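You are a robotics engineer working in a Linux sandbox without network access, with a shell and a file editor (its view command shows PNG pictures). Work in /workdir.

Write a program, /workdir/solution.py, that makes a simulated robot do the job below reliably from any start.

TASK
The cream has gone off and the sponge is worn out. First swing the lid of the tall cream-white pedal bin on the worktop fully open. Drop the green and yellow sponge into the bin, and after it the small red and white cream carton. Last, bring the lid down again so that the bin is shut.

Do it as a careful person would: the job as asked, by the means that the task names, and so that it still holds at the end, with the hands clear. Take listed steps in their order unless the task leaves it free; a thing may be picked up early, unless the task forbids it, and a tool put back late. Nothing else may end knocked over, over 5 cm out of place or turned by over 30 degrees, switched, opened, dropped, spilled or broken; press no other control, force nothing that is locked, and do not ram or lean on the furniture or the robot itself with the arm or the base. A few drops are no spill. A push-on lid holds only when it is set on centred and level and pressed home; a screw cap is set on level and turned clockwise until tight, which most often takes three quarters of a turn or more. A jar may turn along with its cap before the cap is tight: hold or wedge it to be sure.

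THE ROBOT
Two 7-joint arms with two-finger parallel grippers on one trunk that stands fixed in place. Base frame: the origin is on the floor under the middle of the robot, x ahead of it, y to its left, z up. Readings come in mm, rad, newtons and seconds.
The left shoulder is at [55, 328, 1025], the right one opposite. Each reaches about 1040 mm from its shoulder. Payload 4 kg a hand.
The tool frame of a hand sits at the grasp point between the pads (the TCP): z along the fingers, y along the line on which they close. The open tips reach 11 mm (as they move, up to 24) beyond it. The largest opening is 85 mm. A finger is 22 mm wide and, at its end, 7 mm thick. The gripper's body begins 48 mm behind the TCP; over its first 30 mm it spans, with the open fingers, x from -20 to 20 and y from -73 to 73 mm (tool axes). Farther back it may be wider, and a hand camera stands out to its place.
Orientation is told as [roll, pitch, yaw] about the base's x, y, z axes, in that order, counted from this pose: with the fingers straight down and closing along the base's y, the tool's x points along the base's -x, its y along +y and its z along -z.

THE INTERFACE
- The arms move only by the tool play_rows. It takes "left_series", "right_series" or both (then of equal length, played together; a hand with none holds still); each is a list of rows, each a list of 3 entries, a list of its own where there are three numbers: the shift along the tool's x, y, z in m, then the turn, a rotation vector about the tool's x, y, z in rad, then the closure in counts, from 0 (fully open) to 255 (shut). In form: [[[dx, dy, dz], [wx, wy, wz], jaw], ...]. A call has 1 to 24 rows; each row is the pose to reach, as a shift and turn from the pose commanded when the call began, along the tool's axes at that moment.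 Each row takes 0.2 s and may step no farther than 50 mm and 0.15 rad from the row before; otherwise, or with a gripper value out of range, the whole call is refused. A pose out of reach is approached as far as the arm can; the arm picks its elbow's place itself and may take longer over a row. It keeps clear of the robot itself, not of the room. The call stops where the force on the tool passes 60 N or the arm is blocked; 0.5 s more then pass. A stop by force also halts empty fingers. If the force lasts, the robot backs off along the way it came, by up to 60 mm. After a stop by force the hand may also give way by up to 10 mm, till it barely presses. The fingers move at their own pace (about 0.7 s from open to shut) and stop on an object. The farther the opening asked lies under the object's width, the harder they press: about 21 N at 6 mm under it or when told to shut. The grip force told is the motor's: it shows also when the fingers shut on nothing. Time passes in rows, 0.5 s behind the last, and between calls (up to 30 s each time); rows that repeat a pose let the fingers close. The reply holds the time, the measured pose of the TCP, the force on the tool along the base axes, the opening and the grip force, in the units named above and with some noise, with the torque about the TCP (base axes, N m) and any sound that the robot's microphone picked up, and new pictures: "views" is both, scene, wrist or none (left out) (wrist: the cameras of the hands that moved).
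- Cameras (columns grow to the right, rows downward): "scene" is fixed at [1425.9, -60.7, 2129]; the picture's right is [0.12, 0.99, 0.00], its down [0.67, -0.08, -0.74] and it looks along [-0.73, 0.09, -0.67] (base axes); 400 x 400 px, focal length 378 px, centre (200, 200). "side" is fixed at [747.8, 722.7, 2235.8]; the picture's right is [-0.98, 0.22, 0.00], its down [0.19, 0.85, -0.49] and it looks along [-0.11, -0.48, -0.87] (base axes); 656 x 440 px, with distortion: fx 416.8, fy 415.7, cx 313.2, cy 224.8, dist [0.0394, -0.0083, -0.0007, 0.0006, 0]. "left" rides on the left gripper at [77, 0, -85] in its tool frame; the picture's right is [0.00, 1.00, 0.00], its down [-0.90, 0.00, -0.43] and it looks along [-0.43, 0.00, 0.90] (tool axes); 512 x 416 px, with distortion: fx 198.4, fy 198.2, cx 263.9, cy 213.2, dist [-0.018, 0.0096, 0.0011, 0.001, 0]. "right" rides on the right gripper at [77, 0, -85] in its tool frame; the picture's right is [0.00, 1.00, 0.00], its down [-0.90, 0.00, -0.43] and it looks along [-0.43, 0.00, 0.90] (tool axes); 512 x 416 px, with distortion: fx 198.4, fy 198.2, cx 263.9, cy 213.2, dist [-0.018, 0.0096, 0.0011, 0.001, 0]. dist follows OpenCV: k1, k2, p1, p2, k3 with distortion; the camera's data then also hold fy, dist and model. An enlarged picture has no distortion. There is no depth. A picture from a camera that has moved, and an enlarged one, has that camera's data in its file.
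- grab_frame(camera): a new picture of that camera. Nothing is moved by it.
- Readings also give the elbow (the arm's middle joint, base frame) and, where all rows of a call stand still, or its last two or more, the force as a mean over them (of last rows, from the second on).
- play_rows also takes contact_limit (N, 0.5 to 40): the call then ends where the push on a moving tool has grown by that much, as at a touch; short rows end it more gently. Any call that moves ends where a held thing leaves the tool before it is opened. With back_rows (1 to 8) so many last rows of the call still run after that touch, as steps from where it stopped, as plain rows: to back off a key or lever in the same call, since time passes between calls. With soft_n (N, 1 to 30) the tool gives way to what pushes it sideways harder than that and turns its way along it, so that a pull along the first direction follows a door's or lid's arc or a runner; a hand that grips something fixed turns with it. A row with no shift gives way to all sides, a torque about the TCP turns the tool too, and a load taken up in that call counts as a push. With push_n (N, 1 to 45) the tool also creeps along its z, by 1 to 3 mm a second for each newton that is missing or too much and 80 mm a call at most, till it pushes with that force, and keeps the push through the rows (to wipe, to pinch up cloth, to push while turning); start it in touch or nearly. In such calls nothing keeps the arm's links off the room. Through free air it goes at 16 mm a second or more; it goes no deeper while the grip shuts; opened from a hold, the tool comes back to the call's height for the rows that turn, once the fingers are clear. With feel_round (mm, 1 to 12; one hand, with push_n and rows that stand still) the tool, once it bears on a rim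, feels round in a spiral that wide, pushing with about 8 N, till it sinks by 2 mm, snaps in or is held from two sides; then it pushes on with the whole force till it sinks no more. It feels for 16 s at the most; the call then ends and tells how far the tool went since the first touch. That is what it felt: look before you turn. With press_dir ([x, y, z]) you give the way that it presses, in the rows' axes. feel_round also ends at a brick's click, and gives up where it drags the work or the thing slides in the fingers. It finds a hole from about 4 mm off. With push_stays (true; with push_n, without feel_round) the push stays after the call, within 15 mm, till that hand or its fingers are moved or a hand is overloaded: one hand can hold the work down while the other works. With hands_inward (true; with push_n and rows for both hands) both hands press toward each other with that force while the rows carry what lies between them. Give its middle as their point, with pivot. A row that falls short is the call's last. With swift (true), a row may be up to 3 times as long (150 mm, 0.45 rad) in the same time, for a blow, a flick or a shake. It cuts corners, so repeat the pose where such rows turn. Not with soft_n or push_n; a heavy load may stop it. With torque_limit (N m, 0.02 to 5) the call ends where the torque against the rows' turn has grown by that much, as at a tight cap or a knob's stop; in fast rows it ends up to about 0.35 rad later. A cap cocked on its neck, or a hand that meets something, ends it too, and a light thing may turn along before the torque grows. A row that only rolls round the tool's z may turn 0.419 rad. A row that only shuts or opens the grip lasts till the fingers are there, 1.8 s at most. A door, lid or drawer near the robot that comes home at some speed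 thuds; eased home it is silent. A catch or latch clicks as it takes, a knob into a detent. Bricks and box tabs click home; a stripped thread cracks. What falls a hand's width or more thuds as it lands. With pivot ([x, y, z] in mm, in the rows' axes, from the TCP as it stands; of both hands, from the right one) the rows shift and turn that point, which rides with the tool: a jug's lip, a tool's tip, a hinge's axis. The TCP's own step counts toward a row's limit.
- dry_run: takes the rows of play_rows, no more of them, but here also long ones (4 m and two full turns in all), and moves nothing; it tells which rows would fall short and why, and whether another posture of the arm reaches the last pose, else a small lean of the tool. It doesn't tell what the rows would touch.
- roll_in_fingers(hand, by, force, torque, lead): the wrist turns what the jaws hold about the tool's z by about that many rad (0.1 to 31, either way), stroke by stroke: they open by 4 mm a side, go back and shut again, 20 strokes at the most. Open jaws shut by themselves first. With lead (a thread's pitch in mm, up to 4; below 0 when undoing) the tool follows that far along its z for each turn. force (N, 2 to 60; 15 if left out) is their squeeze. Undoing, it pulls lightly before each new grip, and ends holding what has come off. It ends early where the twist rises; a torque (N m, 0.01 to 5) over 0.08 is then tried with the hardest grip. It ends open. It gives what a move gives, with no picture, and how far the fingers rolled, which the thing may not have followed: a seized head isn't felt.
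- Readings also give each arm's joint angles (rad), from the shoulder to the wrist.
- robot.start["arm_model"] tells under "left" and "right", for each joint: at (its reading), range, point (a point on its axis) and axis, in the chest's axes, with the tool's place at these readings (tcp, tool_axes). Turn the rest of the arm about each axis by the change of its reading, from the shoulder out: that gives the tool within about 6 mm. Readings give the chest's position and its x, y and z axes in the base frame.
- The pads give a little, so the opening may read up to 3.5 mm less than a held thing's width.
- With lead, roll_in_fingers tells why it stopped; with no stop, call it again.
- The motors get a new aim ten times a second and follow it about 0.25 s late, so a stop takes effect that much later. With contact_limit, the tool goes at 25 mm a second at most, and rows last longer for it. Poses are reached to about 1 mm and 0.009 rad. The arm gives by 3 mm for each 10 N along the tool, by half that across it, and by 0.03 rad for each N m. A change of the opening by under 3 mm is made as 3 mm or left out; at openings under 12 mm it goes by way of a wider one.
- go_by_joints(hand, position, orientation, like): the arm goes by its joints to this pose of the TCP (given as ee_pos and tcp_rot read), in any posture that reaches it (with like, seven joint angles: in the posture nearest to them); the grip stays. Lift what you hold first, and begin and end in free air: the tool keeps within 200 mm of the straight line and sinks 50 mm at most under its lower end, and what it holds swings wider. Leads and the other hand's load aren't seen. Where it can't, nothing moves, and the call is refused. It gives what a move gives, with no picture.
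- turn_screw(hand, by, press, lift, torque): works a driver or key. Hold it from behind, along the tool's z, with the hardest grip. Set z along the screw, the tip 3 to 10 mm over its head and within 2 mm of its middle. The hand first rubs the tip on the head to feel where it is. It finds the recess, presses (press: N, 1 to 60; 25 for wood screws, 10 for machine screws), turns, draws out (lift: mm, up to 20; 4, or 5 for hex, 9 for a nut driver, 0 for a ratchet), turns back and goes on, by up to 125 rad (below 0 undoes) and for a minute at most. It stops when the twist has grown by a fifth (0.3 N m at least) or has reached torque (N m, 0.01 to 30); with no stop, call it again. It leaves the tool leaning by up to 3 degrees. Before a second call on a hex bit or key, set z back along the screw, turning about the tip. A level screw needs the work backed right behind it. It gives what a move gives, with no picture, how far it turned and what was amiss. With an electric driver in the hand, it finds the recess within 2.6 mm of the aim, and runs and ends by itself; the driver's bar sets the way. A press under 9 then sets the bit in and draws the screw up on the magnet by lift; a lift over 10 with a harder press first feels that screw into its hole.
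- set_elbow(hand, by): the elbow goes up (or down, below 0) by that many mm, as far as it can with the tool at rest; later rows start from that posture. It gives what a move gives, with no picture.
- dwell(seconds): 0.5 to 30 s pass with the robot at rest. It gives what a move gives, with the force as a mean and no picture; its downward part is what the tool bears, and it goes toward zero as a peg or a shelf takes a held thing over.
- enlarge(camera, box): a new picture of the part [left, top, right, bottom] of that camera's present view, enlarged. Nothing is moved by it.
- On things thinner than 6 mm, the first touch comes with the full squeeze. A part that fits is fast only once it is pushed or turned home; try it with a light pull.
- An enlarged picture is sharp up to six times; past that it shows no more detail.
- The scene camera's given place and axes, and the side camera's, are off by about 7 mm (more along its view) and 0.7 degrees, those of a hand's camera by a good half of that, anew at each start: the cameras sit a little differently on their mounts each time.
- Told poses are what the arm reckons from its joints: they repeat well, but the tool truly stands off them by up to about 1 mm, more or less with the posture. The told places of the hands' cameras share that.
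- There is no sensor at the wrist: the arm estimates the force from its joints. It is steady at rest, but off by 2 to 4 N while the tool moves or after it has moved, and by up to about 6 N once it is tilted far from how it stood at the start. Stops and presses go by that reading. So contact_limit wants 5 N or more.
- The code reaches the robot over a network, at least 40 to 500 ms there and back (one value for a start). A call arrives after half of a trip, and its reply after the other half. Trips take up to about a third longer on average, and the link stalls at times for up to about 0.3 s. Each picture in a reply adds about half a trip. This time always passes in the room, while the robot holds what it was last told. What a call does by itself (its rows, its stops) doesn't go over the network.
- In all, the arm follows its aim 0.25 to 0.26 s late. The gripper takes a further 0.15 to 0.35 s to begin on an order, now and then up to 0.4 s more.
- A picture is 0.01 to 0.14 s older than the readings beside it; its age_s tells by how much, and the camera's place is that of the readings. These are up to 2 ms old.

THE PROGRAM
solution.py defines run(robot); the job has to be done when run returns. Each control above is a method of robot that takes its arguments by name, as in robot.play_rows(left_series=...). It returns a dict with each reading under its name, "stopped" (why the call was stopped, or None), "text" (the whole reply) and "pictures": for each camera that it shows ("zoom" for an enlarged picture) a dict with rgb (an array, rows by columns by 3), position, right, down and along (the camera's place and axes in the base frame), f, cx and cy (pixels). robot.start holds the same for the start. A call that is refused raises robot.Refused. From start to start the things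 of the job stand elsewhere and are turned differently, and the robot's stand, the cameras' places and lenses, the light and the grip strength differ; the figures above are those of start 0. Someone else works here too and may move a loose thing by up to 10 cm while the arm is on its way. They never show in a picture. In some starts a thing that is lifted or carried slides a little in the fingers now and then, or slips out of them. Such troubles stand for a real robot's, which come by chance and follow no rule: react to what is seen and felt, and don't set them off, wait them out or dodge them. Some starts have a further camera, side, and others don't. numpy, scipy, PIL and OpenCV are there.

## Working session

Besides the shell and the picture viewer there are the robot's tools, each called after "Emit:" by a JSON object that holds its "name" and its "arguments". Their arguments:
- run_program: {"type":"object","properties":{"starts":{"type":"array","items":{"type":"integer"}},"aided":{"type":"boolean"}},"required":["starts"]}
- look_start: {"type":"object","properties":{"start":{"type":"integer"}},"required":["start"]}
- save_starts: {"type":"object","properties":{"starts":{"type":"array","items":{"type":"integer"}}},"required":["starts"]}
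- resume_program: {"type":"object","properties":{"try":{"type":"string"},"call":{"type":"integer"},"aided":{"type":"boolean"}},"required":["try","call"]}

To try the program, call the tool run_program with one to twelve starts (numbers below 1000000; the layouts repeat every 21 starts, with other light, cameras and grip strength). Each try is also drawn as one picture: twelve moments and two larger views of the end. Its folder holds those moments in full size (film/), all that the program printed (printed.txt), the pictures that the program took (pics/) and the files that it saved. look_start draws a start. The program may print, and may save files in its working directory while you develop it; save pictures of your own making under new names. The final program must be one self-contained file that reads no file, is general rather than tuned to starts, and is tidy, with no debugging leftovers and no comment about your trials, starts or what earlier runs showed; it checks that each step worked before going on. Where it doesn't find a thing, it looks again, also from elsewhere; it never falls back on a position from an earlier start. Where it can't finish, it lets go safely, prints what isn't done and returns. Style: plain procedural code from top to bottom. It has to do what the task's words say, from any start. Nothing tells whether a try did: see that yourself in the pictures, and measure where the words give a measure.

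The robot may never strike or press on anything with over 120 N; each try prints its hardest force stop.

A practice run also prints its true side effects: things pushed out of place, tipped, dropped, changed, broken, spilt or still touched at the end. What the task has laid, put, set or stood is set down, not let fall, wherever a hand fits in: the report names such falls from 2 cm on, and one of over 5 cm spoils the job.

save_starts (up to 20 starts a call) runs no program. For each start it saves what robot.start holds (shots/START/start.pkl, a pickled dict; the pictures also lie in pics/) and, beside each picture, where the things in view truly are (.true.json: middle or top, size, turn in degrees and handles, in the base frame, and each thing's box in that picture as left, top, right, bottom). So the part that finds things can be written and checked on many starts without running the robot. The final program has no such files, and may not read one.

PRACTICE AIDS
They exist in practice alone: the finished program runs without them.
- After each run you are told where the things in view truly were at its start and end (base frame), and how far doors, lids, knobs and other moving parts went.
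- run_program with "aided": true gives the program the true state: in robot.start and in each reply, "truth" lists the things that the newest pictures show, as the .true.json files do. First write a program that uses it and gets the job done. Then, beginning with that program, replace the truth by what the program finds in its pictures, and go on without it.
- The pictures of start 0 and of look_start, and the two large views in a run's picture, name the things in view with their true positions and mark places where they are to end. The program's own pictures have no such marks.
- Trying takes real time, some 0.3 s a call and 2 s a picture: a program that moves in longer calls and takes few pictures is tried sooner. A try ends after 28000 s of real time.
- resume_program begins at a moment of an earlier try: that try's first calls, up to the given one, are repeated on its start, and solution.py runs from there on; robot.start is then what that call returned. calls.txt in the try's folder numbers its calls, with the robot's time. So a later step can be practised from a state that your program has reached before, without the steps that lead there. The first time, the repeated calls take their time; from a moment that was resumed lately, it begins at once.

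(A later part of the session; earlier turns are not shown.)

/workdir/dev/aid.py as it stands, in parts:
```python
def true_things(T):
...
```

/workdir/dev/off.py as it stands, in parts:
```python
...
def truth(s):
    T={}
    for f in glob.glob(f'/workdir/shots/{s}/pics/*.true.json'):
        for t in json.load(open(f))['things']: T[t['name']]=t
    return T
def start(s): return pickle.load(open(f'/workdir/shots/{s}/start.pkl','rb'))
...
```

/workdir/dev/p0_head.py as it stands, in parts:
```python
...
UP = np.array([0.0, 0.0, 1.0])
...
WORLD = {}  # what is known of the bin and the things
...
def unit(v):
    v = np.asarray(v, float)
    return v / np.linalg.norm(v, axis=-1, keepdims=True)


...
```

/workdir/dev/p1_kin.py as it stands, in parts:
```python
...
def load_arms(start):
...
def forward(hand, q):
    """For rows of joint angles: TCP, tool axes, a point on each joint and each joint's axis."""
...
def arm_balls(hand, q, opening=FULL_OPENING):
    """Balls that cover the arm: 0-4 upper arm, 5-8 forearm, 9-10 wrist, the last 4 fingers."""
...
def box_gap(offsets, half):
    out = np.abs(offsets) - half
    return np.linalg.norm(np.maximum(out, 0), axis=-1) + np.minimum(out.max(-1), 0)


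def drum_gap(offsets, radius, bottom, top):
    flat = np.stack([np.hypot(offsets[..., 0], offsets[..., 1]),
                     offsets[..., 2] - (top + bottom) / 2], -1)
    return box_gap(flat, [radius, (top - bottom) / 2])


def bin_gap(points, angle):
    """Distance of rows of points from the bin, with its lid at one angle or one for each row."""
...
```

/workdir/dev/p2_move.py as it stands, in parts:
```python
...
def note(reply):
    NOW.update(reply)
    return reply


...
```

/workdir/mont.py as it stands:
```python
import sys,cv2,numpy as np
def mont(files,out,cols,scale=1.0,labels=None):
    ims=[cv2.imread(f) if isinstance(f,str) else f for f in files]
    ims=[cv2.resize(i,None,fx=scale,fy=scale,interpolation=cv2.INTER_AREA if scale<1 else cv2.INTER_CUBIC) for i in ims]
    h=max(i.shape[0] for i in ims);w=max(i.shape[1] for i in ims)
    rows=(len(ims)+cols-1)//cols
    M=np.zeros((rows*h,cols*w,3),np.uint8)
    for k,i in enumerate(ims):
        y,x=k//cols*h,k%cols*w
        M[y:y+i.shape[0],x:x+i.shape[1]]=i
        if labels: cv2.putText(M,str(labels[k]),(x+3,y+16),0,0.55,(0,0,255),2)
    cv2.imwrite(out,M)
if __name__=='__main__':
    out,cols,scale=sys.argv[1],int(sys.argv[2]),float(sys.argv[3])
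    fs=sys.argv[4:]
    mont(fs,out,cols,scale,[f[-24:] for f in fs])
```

Emit:
{"name": "run_program", "arguments": {"starts": [0,1,2,3], "aided": true}}

```text
start 0: the program crashed; ended at 201 s after 99 calls; force stops 0; side effects: none; picture: runs/006_start0/film.png
truly, at the start (base frame, mm): pedal bin lid middle [777.0, 37.0, 1263.0], turned to -0.0 degrees (shut 0.0, open 94.0); sponge middle [663.0, 557.0, 916.0]; pedal bin middle [777.0, 38.0, 1072.0], turned 6.0 degrees; single cream carton middle [682.0, -447.0, 966.0], turned 4.0 degrees; lid middle [682.0, -447.0, 1031.0], turned 4.0 degrees
truly, at the end (base frame, mm): pedal bin lid middle [761.0, 185.0, 1374.0], turned to 94.0 degrees (shut 0.0, open 94.0); sponge middle [836.0, 15.0, 940.0]; pedal bin middle [777.0, 38.0, 1072.0], turned 6.0 degrees; single cream carton middle [731.0, 29.0, 952.0], turned 76.0 degrees
truly, parts that move: pedal bin lid turns from 0 (shut) to 94 (open) degrees: -0 at the start, -0 to 94 on the way, 94 at the end; pedal turns from 0 (shut) to 6 (open) degrees: -0 at the start, -0 to -0 on the way, -0 at the end; hob power key slides from 0 (shut) to 2 (open) mm: -0 at the start, -0 to -0 on the way, -0 at the end; back left ring key slides from 0 (shut) to 2 (open) mm: -0 at the start, -0 to -0 on the way, -0 at the end; front left ring key slides from 0 (shut) to 2 (open) mm: -0 at the start, -0 to -0 on the way, -0 at the end; middle ring key slides from 0 (shut) to 2 (open) mm: -0 at the start, -0 to -0 on the way, -0 at the end; right ring key slides from 0 (shut) to 2 (open) mm: -0 at the start, -0 to -0 on the way, -0 at the end; hob minus key slides from 0 (shut) to 2 (open) mm: -0 at the start, -0 to -0 on the way, -0 at the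 end
, 'swing': array([ 0.  , -0.21]), 'tilt': np.float64(0.0)} [-1.75 -0.9  -1.5   0.76 -0.21  0.45 -0.7 ]
open 17 191.2 [ 633.9 -326.  1577.4] [-1.83 -0.26 -1.6   0.96  0.13  0.7  -0.46] F [-0.6, 0.5, -1.1] w 17.2 0.0 None []
GBJ refused right [-1.83 -0.26 -1.6   0.96  0.13  0.7  -0.46] -> [-1.75 -0.9  -1.5   0.76 -0.21  0.45 -0.7 ] it found no way there; nothing moved
travel failed 191.2 [ 633.9 -326.  1577.4] [-1.83 -0.26 -1.6   0.96  0.13  0.7  -0.46] F [-0.6, 0.5, -1.1] w 17.2 0.0 None []
left {'side': 1, 'swing': array([ 0.  , -0.21]), 'tilt': np.float64(0.5235987755982988)} [-1.97 -0.83 -1.59  0.71  0.36  0.98 -1.2 ]
open 32 192.9 [ 315.2  511.5 1129. ] [-2.47 -0.29 -1.41  1.57 -0.29  1.62 -2.69] F [-0.4, -1.3, -1.0] w 32.8 0.0 None []
GBJ refused left [-2.07 -0.58 -1.53  0.77  0.07  1.23 -1.43] -> [-1.97 -0.83 -1.59  0.71  0.36  0.98 -1.2 ] it found no way there; nothing moved
travel failed 198.4 [ 612.6  336.4 1477.1] [-2.07 -0.58 -1.53  0.77  0.07  1.23 -1.43] F [-1.1, 0.4, -0.1] w 32.8 0.1 None []
left {'side': 1, 'swing': array([ 0.  , -0.21]), 'tilt': np.float64(0.5235987755982988)} [-1.97 -0.82 -1.63  0.71  0.41  0.99 -1.22]
open 32 199.4 [ 612.4  336.5 1476.8] [-2.07 -0.58 -1.52  0.77  0.07  1.22 -1.43] F [-1.2, 0.2, -0.2] w 32.8 0.0 None []
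GBJ refused left [-2.07 -0.58 -1.52  0.77  0.07  1.22 -1.43] -> [-1.97 -0.82 -1.63  0.71  0.41  0.99 -1.22] it found no way there; nothing moved
travel failed 199.4 [ 612.4  336.5 1476.8] [-2.07 -0.58 -1.52  0.77  0.07  1.22 -1.43] F [-1.2, 0.2, -0.2] w 32.8 0.0 None []
left {'side': 1, 'swing': array([ 0.  , -0.21]), 'tilt': np.float64(0.5235987755982988)} [-1.98 -0.79 -1.75  0.71  0.54  1.01 -1.27]
open 32 200.5 [ 612.4  336.5 1476.8] [-2.07 -0.58 -1.52  0.77  0.07  1.22 -1.43] F [-1.2, 0.4, -0.3] w 32.8 0.1 None []
GBJ refused left [-2.07 -0.58 -1.52  0.77  0.07  1.22 -1.43] -> [-1.97 -0.7  -1.64  0.76  0.38  1.18 -1.34] it found no way there; nothing moved
travel failed 200.5 [ 612.4  336.5 1476.8] [-2.07 -0.58 -1.52  0.77  0.07  1.22 -1.43] F [-1.2, 0.4, -0.3] w 32.8 0.1 None []
Traceback (most recent call last):
  File "solution.py", line 675, in run
    park(robot,last)
    ~~~~^^^^^^^^^^^^
  File "solution.py", line 590, in park
    home=ARM[hand]['at']
         ~~~^^^^^^
KeyError: None

start 1: the program ran to its end; ended at 244 s after 107 calls; force stops 0; side effects: sponge is still touched; picture: runs/006_start1/film.png
truly, at the start (base frame, mm): pedal bin lid middle [709.0, -145.0, 1263.0], turned to -0.0 degrees (shut 0.0, open 94.0); sponge middle [439.0, 258.0, 916.0]; pedal bin middle [710.0, -145.0, 1072.0], turned -94.0 degrees; single cream carton middle [414.0, -497.0, 966.0], turned -7.0 degrees; lid middle [414.0, -497.0, 1031.0], turned -7.0 degrees; pedal middle [560.0, -135.0, 939.0], turned to -0.0 degrees (shut 0.0, open 6.0); top left drawer unit drawer middle [627.0, 330.0, 779.0], slid to 0.0 (shut 0.0, open 475.0); teaspoon middle [675.0, 120.0, 907.0], turned -96.0 degrees; medium steel bowl middle [771.0, -432.0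, 952.0], turned -90.0 degrees
truly, at the end (base frame, mm): pedal bin lid middle [709.0, -145.0, 1263.0], turned to -0.0 degrees (shut 0.0, open 94.0); sponge middle [308.0, 537.0, 1115.0]; pedal bin middle [710.0, -145.0, 1072.0], turned -94.0 degrees; single cream carton middle [745.0, -145.0, 952.0], turned -159.0 degrees
truly, parts that move: pedal bin lid turns from 0 (shut) to 94 (open) degrees: -0 at the start, -0 to 94 on the way, -0 at the end; pedal turns from 0 (shut) to 6 (open) degrees: -0 at the start, -0 to -0 on the way, -0 at the end; top left drawer unit drawer slides from 0 (shut) to 475 (open) mm: 0 at the start, 0 to 0 on the way, 0 at the end; hob minus key slides from 0 (shut) to 2 (open) mm: -0 at the start, -0 to -0 on the way, -0 at the end; hob plus key slides from 0 (shut) to 2 (open) mm: -0 at the start, -0 to -0 on the way, -0 at the end
3 -0.25  0.62  0.75] it found no way there; nothing moved
travel failed 199.1 [ 560.5 -207.  1481.8] [-1.21  0.62 -2.09  1.21  0.38  0.84 -0.06] F [3.6, 1.2, 0.6] w 40.0 0.1 None []
right {'side': -1, 'swing': array([ 0.  , -0.21]), 'tilt': np.float64(0.7330382858376184)} [-0.5   0.64 -0.81  0.74  2.25 -0.73 -2.13]
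open 40 200.5 [ 560.5 -207.1 1481.8] [-1.21  0.62 -2.09  1.21  0.38  0.84 -0.06] F [3.5, 1.1, 0.5] w 40.0 0.1 None []
pre 209.7 [ 795.3 -231.4 1501.2] [-0.5   0.64 -0.8   0.74  2.23 -0.73 -2.12] F [4.1, -0.1, -1.7] w 40.0 0.1 None []
True
in 214.1 [ 845.4 -184.9 1509.3] [-0.23  0.77 -0.59  0.38  2.37 -0.79 -2.33] F [2.4, 1.8, 0.2] w 40.0 0.0 None []
True
arc 223.6 [ 569.5 -173.3 1282.5] [-0.89  0.9  -1.32  1.33  2.41 -1.18 -0.07] F [0.4, -1.7, -4.7] w 40.3 0.5 None []
True
end 226.1 [ 567.1 -172.9 1251.2] [-0.92  0.95 -1.34  1.42  2.44 -1.11  0.1 ] F [2.5, -1.0, -3.4] w 40.0 0.2 None []
True
out 228.1 [ 561.3 -242.2 1251. ] [-1.01  0.97 -1.32  1.34  2.48 -1.27  0.07] F [-0.2, -1.6, -4.5] w 40.0 0.0 None []
lid -0.0 [ 710.   -145.      3.07]
GBJ right [-1.38  0.61 -1.29  1.4   1.73 -0.56 -0.58] want [-1.76  0.29 -1.33  1.45  1.05  0.2  -1.25] got [-1.75  0.28 -1.28  1.46  0.94  0.17 -1.16] elbow want [  28. -442. 1429.] got [31.0, -434.9, 1431.0] clear 242 dt 3.2 None
................................................................................................................................................................................................................................................................................................................................................................................................................................................................................................................................................................................................................................................................................................................................................................................................................................................................................................................................................................................................................................................................................................................................................................................................................................................

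start 2: the program ran to its end; ended at 205 s after 94 calls; force stops 0; side effects: none; picture: runs/006_start2/film.png
truly, at the start (base frame, mm): pedal bin lid middle [602.0, -27.0, 1263.0], turned to -0.0 degrees (shut 0.0, open 94.0); sponge middle [576.0, 290.0, 916.0]; pedal bin middle [602.0, -28.0, 1072.0], turned -179.0 degrees; single cream carton middle [547.0, -307.0, 966.0], turned 153.0 degrees; lid middle [547.0, -307.0, 1031.0], turned 153.0 degrees; pedal middle [600.0, 122.0, 939.0], turned to -0.0 degrees (shut 0.0, open 6.0)
truly, at the end (base frame, mm): pedal bin lid middle [601.0, -27.0, 1263.0], turned to -0.0 degrees (shut 0.0, open 94.0); sponge middle [602.0, -104.0, 940.0]; pedal bin middle [601.0, -28.0, 1072.0], turned -179.0 degrees; single cream carton middle [570.0, 5.0, 952.0], turned -99.0 degrees
truly, parts that move: pedal bin lid turns from 0 (shut) to 94 (open) degrees: -0 at the start, -0 to 94 on the way, -0 at the end; pedal turns from 0 (shut) to 6 (open) degrees: -0 at the start, -0 to -0 on the way, -0 at the end; top left drawer unit drawer slides from 0 (shut) to 475 (open) mm: 0 at the start, 0 to 0 on the way, 0 at the end; back left ring key slides from 0 (shut) to 2 (open) mm: -0 at the start, -0 to -0 on the way, -0 at the end; hob power key slides from 0 (shut) to 2 (open) mm: -0 at the start, -0 to -0 on the way, -0 at the end; front left ring key slides from 0 (shut) to 2 (open) mm: -0 at the start, -0 to -0 on the way, -0 at the end; middle ring key slides from 0 (shut) to 2 (open) mm: -0 at the start, -0 to -0 on the way, -0 at the end; second left drawer unit drawer slides from 0 (shut) to 475 (open) mm: 0 at the start, 0 to 0 on the way, 0 at the end
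 0.35]), 'tilt': np.float64(0.0)} [-1.86  0.06 -2.59  0.91  0.7   1.23 -0.59]
open 17 169.7 [ 376.5 -105.9 1458.4] [-1.74  0.08 -2.78  0.87  0.58  1.65  0.19] F [3.1, -2.8, 0.7] w 17.3 0.0 None []
pre 172.8 [ 505.3 -177.6 1545.5] [-1.83  0.07 -2.56  0.91  0.71  1.23 -0.59] F [-0.5, -2.9, 0.4] w 17.3 0.2 None []
True
in 176.7 [ 570.3 -174.6 1521. ] [-1.93 -0.04 -2.36  0.93  0.42  1.04 -0.46] F [2.1, -4.4, 1.9] w 17.3 0.1 None []
True
arc 185.8 [ 560.9  111.2 1282.1] [-1.54 -0.58 -2.34  1.46  1.44  0.81 -0.52] F [2.2, -4.9, 2.8] w 17.3 0.4 None []
True
end 188.0 [ 561.3  111.5 1251.4] [-1.52 -0.61 -2.31  1.53  1.49  0.77 -0.53] F [3.8, -4.3, -0.4] w 17.3 0.1 None ['heard: thud']
True
out 189.9 [ 490.3  110.5 1251.2] [-1.36 -0.55 -2.33  1.63  1.49  0.92 -0.54] F [4.8, -3.8, 0.0] w 17.3 0.0 None []
lid -0.0 [601.   -28.     1.59]
GBJ right [-1.36 -0.55 -2.33  1.63  1.49  0.92 -0.54] want [-1.83 -0.11 -2.71  1.64  1.6   0.1  -0.66] got [-1.66 -0.13 -2.51  1.64  1.55  0.06 -0.64] elbow want [  56. -277. 1443.] got [49.0, -271.0, 1442.0] clear 72 dt 4.0 None
GBJ right [-1.92 -0.21 -2.19  1.5   0.81  0.6  -1.34] want [-2.12 -0.28 -1.82  1.37  0.1   1.13 -2.06] got [-2.09 -0.31 -1.73  1.37  0.03  1.13 -2.  ] elbow want [ 112. -221. 1428.] got [114.8, -206.9, 1423.0] clear 67 dt 3.1 None
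................................................................................................................................................................................................................................................................................................................................................................................................................................................................................................................................................................................................................................................................................................................................................................................................................................................................................................................................................................................................................................................................................................................................................................................................................................................

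start 3: the program ran to its end; ended at 218 s after 93 calls; force stops 0; side effects: none; picture: runs/006_start3/film.png
truly, at the start (base frame, mm): pedal bin lid middle [466.0, 516.0, 1263.0], turned to -0.0 degrees (shut 0.0, open 94.0); sponge middle [122.0, 757.0, 916.0]; pedal bin middle [465.0, 516.0, 1072.0], turned 50.0 degrees; single cream carton middle [750.0, 286.0, 966.0], turned -55.0 degrees; pedal middle [579.0, 419.0, 939.0], turned to -0.0 degrees (shut 0.0, open 6.0); lid middle [750.0, 286.0, 1031.0], turned -55.0 degrees
truly, at the end (base frame, mm): pedal bin lid middle [430.0, 546.0, 1263.0], turned to -0.0 degrees (shut 0.0, open 94.0); sponge middle [446.0, 489.0, 940.0]; pedal bin middle [430.0, 547.0, 1072.0], turned 25.0 degrees; single cream carton middle [403.0, 583.0, 952.0], turned -174.0 degrees; pedal middle [494.0, 411.0, 939.0], turned to -0.0 degrees (shut 0.0, open 6.0); lid middle [339.0, 581.0, 951.0], turned -174.0 degrees
truly, parts that move: pedal bin lid turns from 0 (shut) to 94 (open) degrees: -0 at the start, -0 to 94 on the way, -0 at the end; pedal turns from 0 (shut) to 6 (open) degrees: -0 at the start, -0 to -0 on the way, -0 at the end; top left drawer unit drawer slides from 0 (shut) to 475 (open) mm: 0 at the start, 0 to 0 on the way, 0 at the end; second left drawer unit drawer slides from 0 (shut) to 475 (open) mm: 0 at the start, 0 to 0 on the way, 0 at the end; hob power key slides from 0 (shut) to 2 (open) mm: -0 at the start, -0 to -0 on the way, -0 at the end; right ring key slides from 0 (shut) to 2 (open) mm: -0 at the start, -0 to -0 on the way, -0 at the end; hob minus key slides from 0 (shut) to 2 (open) mm: -0 at the start, -0 to -0 on the way, -0 at the end
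3  1.55  0.72  1.07  2.48] F [2.2, -2.0, -2.9] w 84.8 0.0 None ['heard: thud, thud']
dwell 159.3 [ 437.8  524.3 1378.5] [ 0.53 -0.43  0.43  1.55  0.72  1.07  2.48] F [2.1, -2.1, -2.9] w 84.8 0.0 None []
left {'side': 1, 'swing': array([0.44, 0.35]), 'tilt': np.float64(0.0)} [ 0.99 -0.68  0.26  0.95  1.17  1.66 -0.28]
open 17 178.5 [ 217.5  392.9 1391.6] [-0.38 -0.84 -0.13  1.59  0.18  1.32  0.49] F [2.0, -2.0, -1.4] w 16.8 0.1 None []
pre 183.8 [ 278.5  638.6 1545.9] [ 0.95 -0.67  0.29  0.95  1.11  1.63 -0.26] F [1.7, -3.7, -2.8] w 16.8 0.1 None []
True
in 188.1 [ 337.8  665.6 1520.3] [ 1.07 -0.71  0.44  1.05  1.16  1.51 -0.31] F [1.6, -1.8, -1.0] w 16.8 0.0 None []
True
arc 197.5 [ 463.9  400.8 1283.3] [ 0.9  -0.04  0.22  2.1   1.54  1.54 -0.58] F [0.5, -1.5, -0.8] w 16.8 0.4 None []
True
end 200.1 [ 465.8  398.3 1251.2] [ 0.89  0.04  0.22  2.19  1.58  1.54 -0.67] F [-0.2, -2.0, -1.8] w 16.8 0.1 None []
True
out 202.1 [ 419.7  344.1 1251. ] [ 1.02  0.07  0.09  2.17  1.42  1.76 -0.68] F [0.6, -2.4, -2.3] w 16.8 0.0 None []
lid -0.0 [430.   547.    -1.13]
GBJ left [ 1.18 -0.09  0.29  2.04  1.2   1.75  0.1 ] want [ 1.46 -0.26  0.62  1.9   0.98  1.75  0.88] got [ 1.35 -0.24  0.55  1.89  0.96  1.72  0.9 ] elbow want [  55.  433. 1433.] got [45.0, 425.0, 1434.0] clear 27 dt 3.3 None
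................................................................................................................................................................................................................................................................................................................................................................................................................................................................................................................................................................................................................................................................................................................................................................................................................................................................................................................................................................................................................................................................................................................................................................................................................................................
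```

```bash
cd /workdir; grep -h GBJ runs/006_start*/printed.txt | sed 's/  */ /g' | cut -c1-260 | head -30; echo; grep -v "GBJ\|^True\|^\.\.\." runs/006_start3/printed.txt | sed 's/  */ /g'| cut -c1-150 | head -24; grep "grip\|lift\|carried\|drop" runs/006_start1/printed.txt | sed 's/  */ /g'| cut -c1-150; python3 - <<'E'
import json
for s in json.load(open('runs/006_start3/shots.json')): print(s['tag'],s['T']['pedal bin']['centre'][:2],s['T']['pedal bin']['yaw'],end='; ')
E
python3 mont.py /tmp/a.png 6 0.6 $(ls runs/006_start1/pics/*.png | tail -n +15 | head -12)
```

```text
GBJ right [-1.33 0.45 -1.99 1.41 0.45 1.36 -0.85] want [-1.01 0.9 -2.35 1.33 0.91 1.23 -0.04] got [-1.28 0.65 -2.02 1.33 0.28 1. 0.38] elbow want [ 222. -615. 1289.] got [116.8, -575.2, 1363.0] clear 181 dt 4.4 None
GBJ right [-1.28 0.65 -2.02 1.33 0.28 1. 0.38] want [-0.99 0.91 -2.36 1.33 0.93 1.24 -0.05] got [-1.28 0.65 -2.02 1.33 0.28 1. 0.38] elbow want [ 226. -615. 1286.] got [116.8, -575.2, 1363.0] clear 178 dt 0.9 None
GBJ right [-1.52 -0.12 -0.87 1.43 -0.73 1.44 -0.32] want [-1.88 -0.21 -1.05 1.48 -0.62 1.52 -1.06] got [-1.8 -0.18 -1.02 1.48 -0.58 1.49 -1.1 ] elbow want [ 80. -238. 1435.] got [70.0, -247.9, 1437.9] clear 70 dt 3.2 None
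GBJ left [-1.41 0.74 -2.2 1.39 0.47 1.05 0.21] want [-1.66 0.11 -2.4 1.09 0.78 1.02 -0.06] got [-1.57 0.11 -2.33 1.09 0.81 1.04 -0.07] elbow want [ 40. 369. 1444.] got [43.9, 372.1, 1443.1] clear 134 dt 3.6 None
GBJ refused left [-1.57 0.11 -2.33 1.09 0.81 1.04 -0.07] -> [-1.91 -0.52 -2.59 0.79 1.1 0.99 -0.33] it found no way there; nothing moved
GBJ left [-1.8 -0.31 -2.32 0.96 0.67 0.71 -0.1 ] want [-1.82 -0.82 -2.33 1.14 1.2 0.71 -0.27] got [-1.79 -0.84 -2.24 1.15 1.13 0.67 -0.25] elbow want [ 122. 25. 1309.] got [114.0, 16.9, 1301.1] clear 40 dt 2.3 None
GBJ left [-1.79 -0.16 -1.92 1.22 0.86 0.52 -1.06] want [-2.13 -0.21 -1.69 1.4 0.3 1.06 -1.9 ] got [-2.1 -0.25 -1.6 1.4 0.22 1.04 -1.84] elbow want [ 99. 243. 1435.] got [105.9, 229.1, 1431.0] clear 80 dt 3.1 None
GBJ right [-1.3 0.36 -1.23 1.15 0.36 1.59 -0.91] want [-0.7 0.78 -1.27 0.93 0.81 1.57 -0.14] got [-0.69 0.75 -1.18 0.94 0.73 1.53 -0.11] elbow want [ 278. -525. 1328.] got [272.2, -516.2, 1336.9] clear 61 dt 3.1 None
GBJ right [ 0.24 0.68 -0.95 0.49 0.88 1.09 -0.57] want [-0.62 0.6 -1.6 0.91 0.6 1.03 -0.23] got [-0.63 0.57 -1.53 0.92 0.52 1. -0.18] elbow want [ 241. -474. 1377.] got [232.9, -468.7, 1383.0] clear 172 dt 3.4 None
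GBJ refused right [-1.83 -0.26 -1.6 0.96 0.13 0.7 -0.45] -> [-1.75 -0.88 -1.56 0.76 -0.09 0.44 -0.77] it found no way there; nothing moved
GBJ refused right [-1.83 -0.26 -1.6 0.96 0.13 0.7 -0.46] -> [-1.75 -0.9 -1.5 0.76 -0.21 0.45 -0.7 ] it found no way there; nothing moved
GBJ refused left [-2.07 -0.58 -1.53 0.77 0.07 1.23 -1.43] -> [-1.97 -0.83 -1.59 0.71 0.36 0.98 -1.2 ] it found no way there; nothing moved
GBJ refused left [-2.07 -0.58 -1.52 0.77 0.07 1.22 -1.43] -> [-1.97 -0.82 -1.63 0.71 0.41 0.99 -1.22] it found no way there; nothing moved
GBJ refused left [-2.07 -0.58 -1.52 0.77 0.07 1.22 -1.43] -> [-1.97 -0.7 -1.64 0.76 0.38 1.18 -1.34] it found no way there; nothing moved
GBJ right [-1.92 -0.38 -1.33 1.57 -0.38 1.66 -2.58] want [-1.76 0.07 -1.79 1.56 0.05 1.57 -1.8 ] got [-1.68 0.09 -1.74 1.56 0.07 1.57 -1.84] elbow want [ 43. -348. 1445.] got [44.0, -358.9, 1445.1] clear 90 dt 4.4 None
GBJ right [-1.61 0.51 -2.25 1.56 0.48 1.48 -1.02] want [-1.46 0.96 -2.71 1.55 0.91 1.38 -0.26] got [-2.38 0.53 -2.31 1.55 -0.33 1.12 0.78] elbow want [ 82. -674. 1267.] got [-102.1, -460.9, 1391.1] clear 159 dt 6.2 None
GBJ refused right [-1.51 0.86 -2.29 1.49 1.33 0.39 -0.68] -> [-1.26 0.99 -1.93 1.41 2.05 -0.38 -0.4 ] it found no way there; nothing moved
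GBJ right [-1.2 0.32 -1.03 1. 1.41 0.07 -2.29] want [-1.84 -0.04 -1.15 1.29 0.5 0.86 -2.43] got [-1.76 -0.04 -1.07 1.29 0.51 0.86 -2.44] elbow want [ 58. -305. 1445.] got [56.0, -306.0, 1445.0] clear 130 dt 3.6 None
GBJ right [-2.22 -0.26 -2.11 1.2 -0.61 0.81 -1.39] want [-2.03 0.01 -2.3 1.37 -0.03 0.7 -1.1 ] got [-1.88 0.01 -2.15 1.37 -0.04 0.69 -1.1 ] elbow want [ 47. -321. 1446.] got [46.0, -321.9, 1446.1] clear 70 dt 3.3 None
GBJ refused right [-1.21 0.62 -2.09 1.2 0.38 0.84 -0.06] -> [-0.6 0.79 -1.38 0.73 -0.19 0.62 0.72] it found no way there; nothing moved
GBJ refused right [-1.21 0.62 -2.09 1.21 0.38 0.84 -0.06] -> [-0.6 0.77 -1.33 0.73 -0.25 0.62 0.75] it found no way there; nothing moved
GBJ right [-1.38 0.61 -1.29 1.4 1.73 -0.56 -0.58] want [-1.76 0.29 -1.33 1.45 1.05 0.2 -1.25] got [-1.75 0.28 -1.28 1.46 0.94 0.17 -1.16] elbow want [ 28. -442. 1429.] got [31.0, -434.9, 1431.0] clear 242 dt 3.2 None
GBJ left [-1.55 0.52 -2.31 1.6 0.41 1.38 -1.08] want [-1.39 0.9 -2.73 1.62 0.74 1.27 -0.24] got [-2.08 0.65 -2.5 1.61 -0.11 1.08 0.53] elbow want [ 101. 656. 1289.] got [-77.1, 540.2, 1363.0] clear 181 dt 5.5 None
GBJ left [-2.47 -0.28 -1.42 1.57 -0.28 1.61 -2.7 ] want [-1.92 -0.06 -1.26 1.43 -0.11 1.63 -1.93] got [-1.84 -0.05 -1.2 1.42 -0.09 1.63 -1.95] elbow want [ 61. 297. 1445.] got [58.2, 302.1, 1445.0] clear 122 dt 3.1 None
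GBJ left [-1.84 -0.05 -1.2 1.42 -0.09 1.63 -1.95] want [-1.37 0.16 -1.1 1.28 0.06 1.65 -1.16] got [-1.31 0.14 -1. 1.28 0.04 1.65 -1.14] elbow want [ 63. 393. 1441.] got [66.0, 386.1, 1442.0] clear 144 dt 3.1 None
GBJ right [-2.29 -0.41 -2.17 0.61 -0.64 1.49 0.3 ] want [-2.09 -0.16 -2.53 0.74 -0.04 1.56 0.25] got [-2. -0.17 -2.39 0.74 -0.1 1.56 0.27] elbow want [ 81. -259. 1439.] got [77.1, -253.0, 1438.0] clear 44 dt 2.7 None
GBJ right [-2. -0.17 -2.39 0.74 -0.1 1.56 0.27] want [-1.89 0.08 -2.89 0.88 0.56 1.63 0.2 ] got [-1.74 0.08 -2.78 0.87 0.58 1.65 0.19] elbow want [ 33. -355. 1444.] got [37.1, -357.1, 1443.9] clear 59 dt 2.8 None
GBJ right [-1.36 -0.55 -2.33 1.63 1.49 0.92 -0.54] want [-1.83 -0.11 -2.71 1.64 1.6 0.1 -0.66] got [-1.66 -0.13 -2.51 1.64 1.55 0.06 -0.64] elbow want [ 56. -277. 1443.] got [49.0, -271.0, 1442.0] clear 72 dt 4.0 None
GBJ right [-1.92 -0.21 -2.19 1.5 0.81 0.6 -1.34] want [-2.12 -0.28 -1.82 1.37 0.1 1.13 -2.06] got [-2.09 -0.31 -1.73 1.37 0.03 1.13 -2. ] elbow want [ 112. -221. 1428.] got [114.8, -206.9, 1423.0] clear 67 dt 3.1 None
GBJ left [ 1.38 -0.73 0.92 1.55 0.29 1.74 1.83] want [ 0.85 -0.88 0.67 1.49 0.04 1.73 1.22] got [ 0.78 -0.84 0.72 1.49 -0.02 1.73 1.32] elbow want [-147. 575. 1297.] got [-155.9, 551.9, 1309.9] clear 83 dt 2.5 None

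view failed 10.2 [ 108.2 502.7 1363.4] [-0.41 -0.73 0.85 1.47 -0.46 1.7 1.03] F [2.5, -3.3, -1.6] w 85.3 0.1 None []
view failed 16.0 [ 109. 503.1 1363.9] [-0.4 -0.73 0.85 1.46 -0.46 1.71 1.03] F [2.3, -2.3, -1.1] w 85.3 0.0 None []
view failed 19.3 [ 118.7 550. 1379. ] [-0.15 -0.63 1.05 1.29 -0.47 1.79 1.81] F [3.4, -3.4, -2.3] w 85.3 0.1 None []
view 19.3 [ 118.7 550. 1379. ] [-0.15 -0.63 1.05 1.29 -0.47 1.79 1.81] F [3.4, -3.4, -2.3] w 85.3 0.1 None []
 want [ 0.31 -0.96 0.57 1.27 0.14 1.68 1.2 ]
view 25.9 [ 490.5 130.9 1265.8] [ 2.75 -0.94 1.49 1.42 -0.03 0.65 1. ] F [-0.8, 0.6, -1.0] w 85.3 0.1 None []
 want [ 2.75 -0.94 1.49 1.42 -0.02 0.65 0.99]
left {'side': 1, 'swing': array([0.44, 0.35]), 'tilt': np.float64(0.0)} [-1.63 -1.04 -1.39 1.73 0.49 0.86 0.1 ]
open 17 36.3 [ 118.4 550. 1379.1] [-0.15 -0.64 1.05 1.29 -0.47 1.79 1.81] F [3.1, -0.5, -3.0] w 17.2 0.0 None []
travel failed 36.3 [ 118.4 550. 1379.1] [-0.15 -0.64 1.05 1.29 -0.47 1.79 1.81] F [3.1, -0.5, -3.0] w 17.2 0.0 None []
left {'side': 1, 'swing': array([0.44, 0.35]), 'tilt': np.float64(0.0)} [-1.63 -0.96 -1.47 1.73 0.62 0.91 -0.01]
open 17 42.1 [ 118.4 550. 1379.1] [-0.15 -0.64 1.05 1.29 -0.47 1.79 1.81] F [3.1, -0.5, -3.0] w 17.2 0.0 None []
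pre 54.3 [ 499.8 334. 1250.4] [-1.63 -0.96 -1.48 1.73 0.62 0.92 -0.02] F [-1.1, -1.4, -2.0] w 17.2 0.1 None []
in 58.6 [ 529.2 399.4 1251.4] [-1.77 -0.94 -1.46 1.77 0.67 0.73 -0.05] F [-1.7, -2.0, -1.2] w 17.2 0.1 None []
arc 68.0 [ 354.4 596.2 1522.7] [-0.9 -0.32 -0.05 1.18 -0.14 1.06 0.14] F [0.8, -3.2, -3.7] w 17.2 0.0 None []
end 70.6 [ 333.5 620.8 1520.9] [-0.85 -0.31 0.11 1.19 -0.26 1.08 0.18] F [2.1, -3.1, -1.9] w 17.2 0.2 None []
out 72.6 [ 282.1 579.1 1545.2] [-0.83 -0.39 0.17 1.1 -0.27 1.24 0.18] F [1.1, -0.7, -3.3] w 17.2 0.1 None []
lid 94.0 [454. 532. -0.85]
False
hover 88.9 [ 373.5 335.3 1129. ] [ 1.91 -0.59 1.16 1.62 0.54 1.75 2.43] F [-0.6, -1.0, -0.1] w 85.3 0.1 None []
604 is not a number from 0 to 512
down 105.2 [122.4 756.7 927.1] [ 0.88 -0.92 1.63 1.77 0.94 1.4 1.44] F [0.3, -0.5, 0.7] w 85.3 0.1 None []
grip 108.5 [123.1 757.3 931.4] [ 0.88 -0.92 1.62 1.76 0.93 1.41 1.45] F [0.8, -0.9, 8.4] w 19.6 31.8 None []
lift 110.1 [121.1 756.4 973.2] [ 0.86 -0.86 1.59 1.68 0.85 1.49 1.5 ] F [0.6, -0.7, -1.9] w 18.8 31.9 None []
grip 122.5 [440.3 257.9 932.9] [-2.27 -0.5 -2.08 1.85 -0.5 1.08 1.03] F [-1.1, -0.4, 8.2] w 17.3 41.9 None []
lift 124.8 [438.2 256.9 971.7] [-2.21 -0.46 -2.02 1.78 -0.43 1.19 0.96] F [-0.9, 0.3, -0.9] w 23.6 18.3 None []
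carried True 133.5 [ 702.5 -138.7 1328.5] [-2.13 -0.54 -2.33 1.09 -1.11 0.47 -0.1 ] F [1.4, -1.9, -3.5] w 6.5 35.3 None []
drop 136.5 [ 702.6 -139.1 1329.1] [-2.13 -0.54 -2.33 1.09 -1.11 0.47 -0.1 ] F [1.3, -1.8, -3.2] w 85.1 0.0 None []
grip 167.5 [ 414.3 -496.9 1001.7] [-2.54 -0.44 -1.88 1.78 -0.22 1.1 -1. ] F [3.2, 0.2, 0.1] w 55.3 44.4 None []
lift 169.1 [ 414.6 -496.4 1052. ] [-2.51 -0.4 -1.84 1.66 -0.16 1.25 -1.03] F [3.6, -0.4, -5.1] w 55.3 44.2 None []
carried True 176.9 [ 679.6 -162.9 1345.8] [-2.22 -0.26 -2.11 1.2 -0.61 0.81 -1.4 ] F [3.1, 1.4, -1.4] w 55.3 44.0 None []
drop 179.8 [ 679.6 -162.8 1345.7] [-2.22 -0.26 -2.11 1.2 -0.61 0.81 -1.39] F [3.8, 1.1, 2.1] w 85.1 0.0 None ['heard: thud, thud']
scene [465.0, 516.0] 50.0; scene_zoom [465.0, 516.0] 50.0; survey [454.0, 532.0] 41.0; survey_zoom [454.0, 532.0] 41.0; survey [454.0, 532.0] 41.0; survey_zoom [454.0, 532.0] 41.0; prefork1 [454.0, 532.0] 41.0; postfork1 [454.0, 532.0] 41.0; opened [454.0, 532.0] 41.0; opened_zoom [454.0, 532.0] 41.0; sponge_hover [454.0, 532.0] 41.0; sponge_near [431.0, 547.0] 25.0; sponge_at [431.0, 547.0] 25.0; sponge_over [431.0, 547.0] 25.0; sponge_dropped [431.0, 547.0] 25.0; carton_hover [431.0, 547.0] 25.0; carton_hover_zoom [431.0, 547.0] 25.0; carton_near [431.0, 547.0] 25.0; carton_at [431.0, 547.0] 25.0; carton_over [431.0, 547.0] 25.0; carton_dropped [430.0, 547.0] 25.0; survey_open [430.0, 547.0] 25.0; survey_open_zoom [430.0, 547.0] 25.0; prefork0 [430.0, 547.0] 25.0; postfork0 [430.0, 547.0] 25.0; end [430.0, 547.0] 25.0; end_zoom [430.0, 547.0] 25.0; 
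```

View /tmp/a.png

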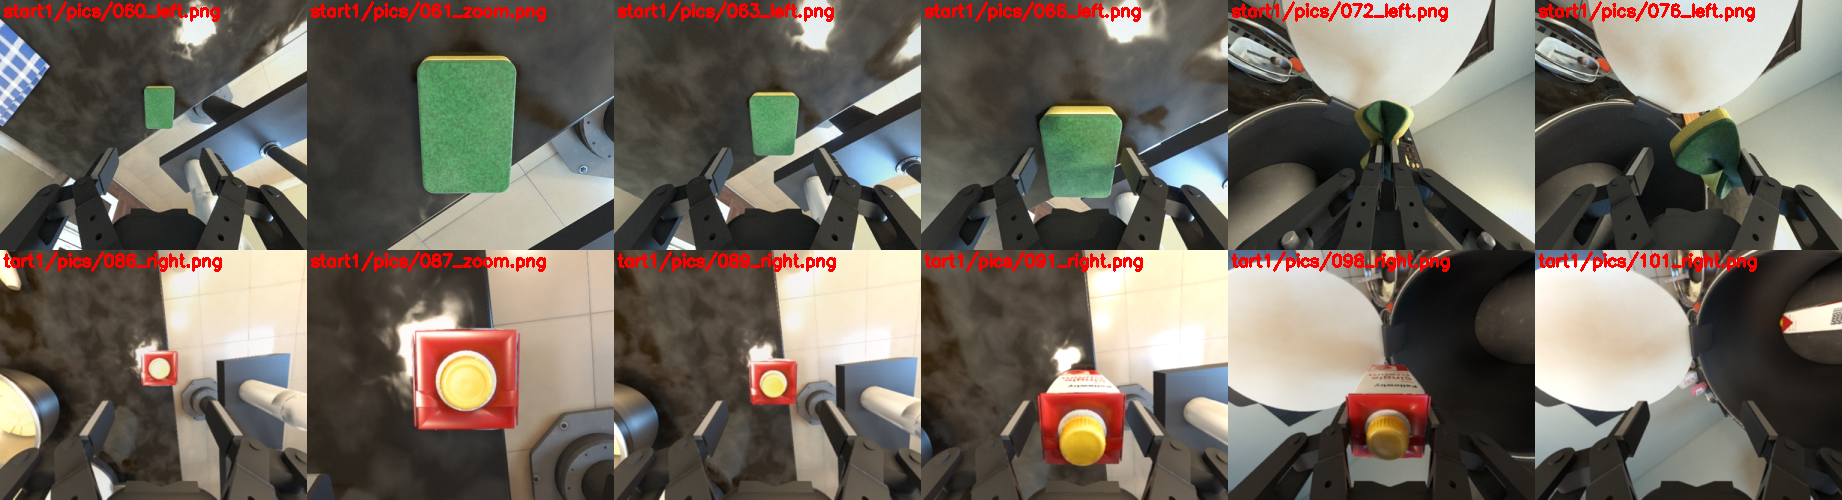

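```bash
cd /workdir/dev; cat > t3.py <<'E'
import re,sys,glob
for f in ('p0_head','p1_kin','p2_move','p3_plan','aid'): exec(open(f+'.py').read())
import off
np.set_printoptions(precision=2,suppress=True,linewidth=200)
for d in sorted(glob.glob(sys.argv[1])):
    s=int(d.split('start')[1])%21
    st=off.start(s); load_arms(st); note(st); W=true_things(off.truth(s)); WORLD.update(bin=W['bin'],lid=0.0,doubt=0)
    for l in open(d+'/printed.txt'):
        if l.startswith('lid '): WORLD['lid']=np.radians(float(l.split()[1]))
        if not l.startswith('GBJ'): continue
        v=[np.array(x.split(),float) for x in re.findall(r'\[([-\d. ]+)\]',l)]
        h='left' if 'left' in l[:18] else 'right'
        ref='refused' in l
        dev=0 if ref else np.abs(v[1]-v[2]).max()
        if not ref and dev<float(sys.argv[2]): continue
        line=np.linspace(v[0],v[1],20); c,r=arm_balls(h,line,40)
        p,R,pts,_=forward(h,line); sh,el,wr=pts[-1,1],pts[-1,3],pts[-1,5]
        ax=unit(wr-sh); e=el-sh-ax*(ax@(el-sh)); up=unit(UP-ax*ax[2])
        g=bin_gap(c,WORLD['lid'])-r
        print(s,h,'REF' if ref else 'dev%.2f'%dev,'tcp',p[0].round(),p[-1].round(),'el',el.round(),'swivel %.0f ez %.0f'%(np.degrees(np.arccos(unit(e)@up)),e[2]),'bin %.0f/%.0f'%(g.min(),g[-1].min()),'mast %.0f'%(drum_gap(c-[-50,0,0],35,700,1500)-r).min(),'head %.0f'%(box_gap(c-[-45,0,1550],[100,110,70])-r).min(),v[1])
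E
python3 t3.py '../runs/006_start*' 0.14; grep -n "GBJ" ../runs/006_start3/printed.txt | sed 's/  */ /g' | cut -c1-200 | head -5;  head -12 ../runs/006_start3/calls.txt | tr '\n' ';'
```

```text
0 right dev0.63 tcp [ 475. -266. 1243.] [ 541. -230. 1366.] el [ 220. -615. 1290.] swivel 105 ez -33 bin 243/244 mast 244 head 300 [-1.01  0.9  -2.35  1.33  0.91  1.23 -0.04]
0 right dev0.65 tcp [ 539. -225. 1364.] [ 541. -227. 1365.] el [ 227. -614. 1287.] swivel 107 ez -36 bin 238/241 mast 245 head 380 [-0.99  0.91 -2.36  1.33  0.93  1.24 -0.05]
0 left REF tcp [ 537.  168. 1521.] [ 619.  -60. 1489.] el [ 114.  124. 1388.] swivel 23 ez 95 bin 200/200 mast 103 head 23 [-1.91 -0.52 -2.59  0.79  1.1   0.99 -0.33]
0 right REF tcp [ 634. -325. 1579.] [ 652.  172. 1495.] el [ 107.   -5. 1288.] swivel 76 ez 27 bin 30/30 mast 54 head 25 [-1.75 -0.88 -1.56  0.76 -0.09  0.44 -0.77]
0 right REF tcp [ 634. -325. 1579.] [ 653.  171. 1493.] el [ 108.    0. 1281.] swivel 79 ez 20 bin 28/28 mast 55 head 25 [-1.75 -0.9  -1.5   0.76 -0.21  0.45 -0.7 ]
0 left REF tcp [ 612.  334. 1473.] [ 675.  132. 1502.] el [ 171.   35. 1304.] swivel 74 ez 27 bin 22/27 mast 121 head 84 [-1.97 -0.83 -1.59  0.71  0.36  0.98 -1.2 ]
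0 left REF tcp [ 612.  337. 1478.] [ 674.  131. 1501.] el [ 170.   38. 1307.] swivel 72 ez 31 bin 23/27 mast 120 head 84 [-1.97 -0.82 -1.63  0.71  0.41  0.99 -1.22]
0 left REF tcp [ 612.  337. 1478.] [ 626.  233. 1484.] el [ 156.   71. 1343.] swivel 67 ez 38 bin 43/43 mast 115 head 84 [-1.97 -0.7  -1.64  0.76  0.38  1.18 -1.34]
1 right dev1.24 tcp [ 399. -316. 1213.] [ 416. -347. 1366.] el [  81. -673. 1268.] swivel 130 ez -66 bin 179/234 mast 243 head 282 [-1.46  0.96 -2.71  1.55  0.91  1.38 -0.26]
1 right REF tcp [ 574. -425. 1555.] [ 613. -377. 1546.] el [ 153. -666. 1261.] swivel 86 ez 11 bin 249/249 mast 244 head 406 [-1.26  0.99 -1.93  1.41  2.05 -0.38 -0.4 ]
1 right dev0.15 tcp [ 682. -164. 1346.] [ 602. -155. 1364.] el [  46. -323. 1446.] swivel 2 ez 120 bin 70/89 mast 182 head 76 [-2.03  0.01 -2.3   1.37 -0.03  0.7  -1.1 ]
1 right REF tcp [ 562. -207. 1484.] [ 795. -231. 1499.] el [ 297. -505. 1325.] swivel 65 ez 43 bin 29/29 mast 245 head 364 [-0.6   0.79 -1.38  0.73 -0.19  0.62  0.72]
1 right REF tcp [ 561. -204. 1479.] [ 795. -234. 1501.] el [ 292. -501. 1331.] swivel 62 ez 47 bin 32/32 mast 245 head 362 [-0.6   0.77 -1.33  0.73 -0.25  0.62  0.75]
2 left dev0.85 tcp [ 389.  244. 1221.] [ 365.  238. 1363.] el [ 101.  656. 1288.] swivel 124 ez -49 bin 184/236 mast 243 head 253 [-1.39  0.9  -2.73  1.62  0.74  1.27 -0.24]
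2 right dev0.15 tcp [ 470.  -52. 1407.] [ 379. -108. 1459.] el [  33. -355. 1444.] swivel 2 ez 44 bin 56/104 mast 181 head 59 [-1.89  0.08 -2.89  0.88  0.56  1.63  0.2 ]
2 right dev0.20 tcp [ 488.  112. 1250.] [ 468.  177. 1340.] el [  55. -278. 1443.] swivel 6 ez 180 bin 37/115 mast 19 head 18 [-1.83 -0.11 -2.71  1.64  1.6   0.1  -0.66]
3 left dev0.68 tcp [ 228.  428. 1288.] [ 108.  505. 1360.] el [-297.  386. 1240.] swivel 137 ez -86 bin 100/241 mast 250 head 299 [ 0.14 -1.04  0.43  1.46  0.13  1.58  0.35]
3 left dev1.35 tcp [ 116.  458. 1317.] [ 109.  501. 1365.] el [-212.  591. 1211.] swivel 167 ez -115 bin 219/242 mast 250 head 281 [ 0.75 -1.11 -0.11  1.44  0.69  1.87 -0.32]
3 left dev0.61 tcp [ 109.  502. 1364.] [ 120.  552. 1381.] el [-264.  440. 1269.] swivel 126 ez -65 bin 238/240 mast 170 head 122 [ 0.31 -0.96  0.57  1.27  0.14  1.68  1.2 ]
1:GBJ left [ 1.38 -0.73 0.92 1.55 0.29 1.74 1.83] want [ 0.85 -0.88 0.67 1.49 0.04 1.73 1.22] got [ 0.78 -0.84 0.72 1.49 -0.02 1.73 1.32] elbow want [-147. 575. 1297.] got [-155.9, 551.9, 1309.9] clea
2:GBJ left [ 0.78 -0.84 0.72 1.49 -0.02 1.73 1.32] want [ 0.14 -1.04 0.43 1.46 0.13 1.58 0.35] got [-0.41 -0.73 0.85 1.47 -0.46 1.7 1.03] elbow want [-296. 387. 1241.] got [-197.9, 226.0, 1341.1] clea
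4:GBJ left [ 0.16 -0.92 0.38 1.46 0.11 1.78 0.36] want [ 0.75 -1.11 -0.11 1.44 0.69 1.87 -0.32] got [-0.4 -0.73 0.85 1.46 -0.46 1.71 1.03] elbow want [-212. 591. 1212.] got [-198.1, 228.1, 1342.2] cle
6:GBJ left [-0.4 -0.73 0.85 1.46 -0.46 1.71 1.03] want [ 0.31 -0.96 0.57 1.27 0.14 1.68 1.2 ] got [-0.15 -0.63 1.05 1.29 -0.47 1.79 1.81] elbow want [-266. 439. 1268.] got [-183.0, 301.0, 1367.1] clea
62:GBJ left [ 1.18 -0.09 0.29 2.04 1.2 1.75 0.1 ] want [ 1.46 -0.26 0.62 1.9 0.98 1.75 0.88] got [ 1.35 -0.24 0.55 1.89 0.96 1.72 0.9 ] elbow want [ 55. 433. 1433.] got [45.0, 425.0, 1434.0] clear 27 
1 0.2 s grab_frame;2 0.7 s enlarge;3 3.7 s go_by_joints;4 6.2 s go_by_joints;5 10.2 s go_by_joints;6 13.1 s go_by_joints;7 16.0 s go_by_joints;8 19.3 s go_by_joints;9 19.6 s grab_frame;10 20.1 s enlarge;11 23.2 s go_by_joints;12 25.9 s go_by_joints;
```

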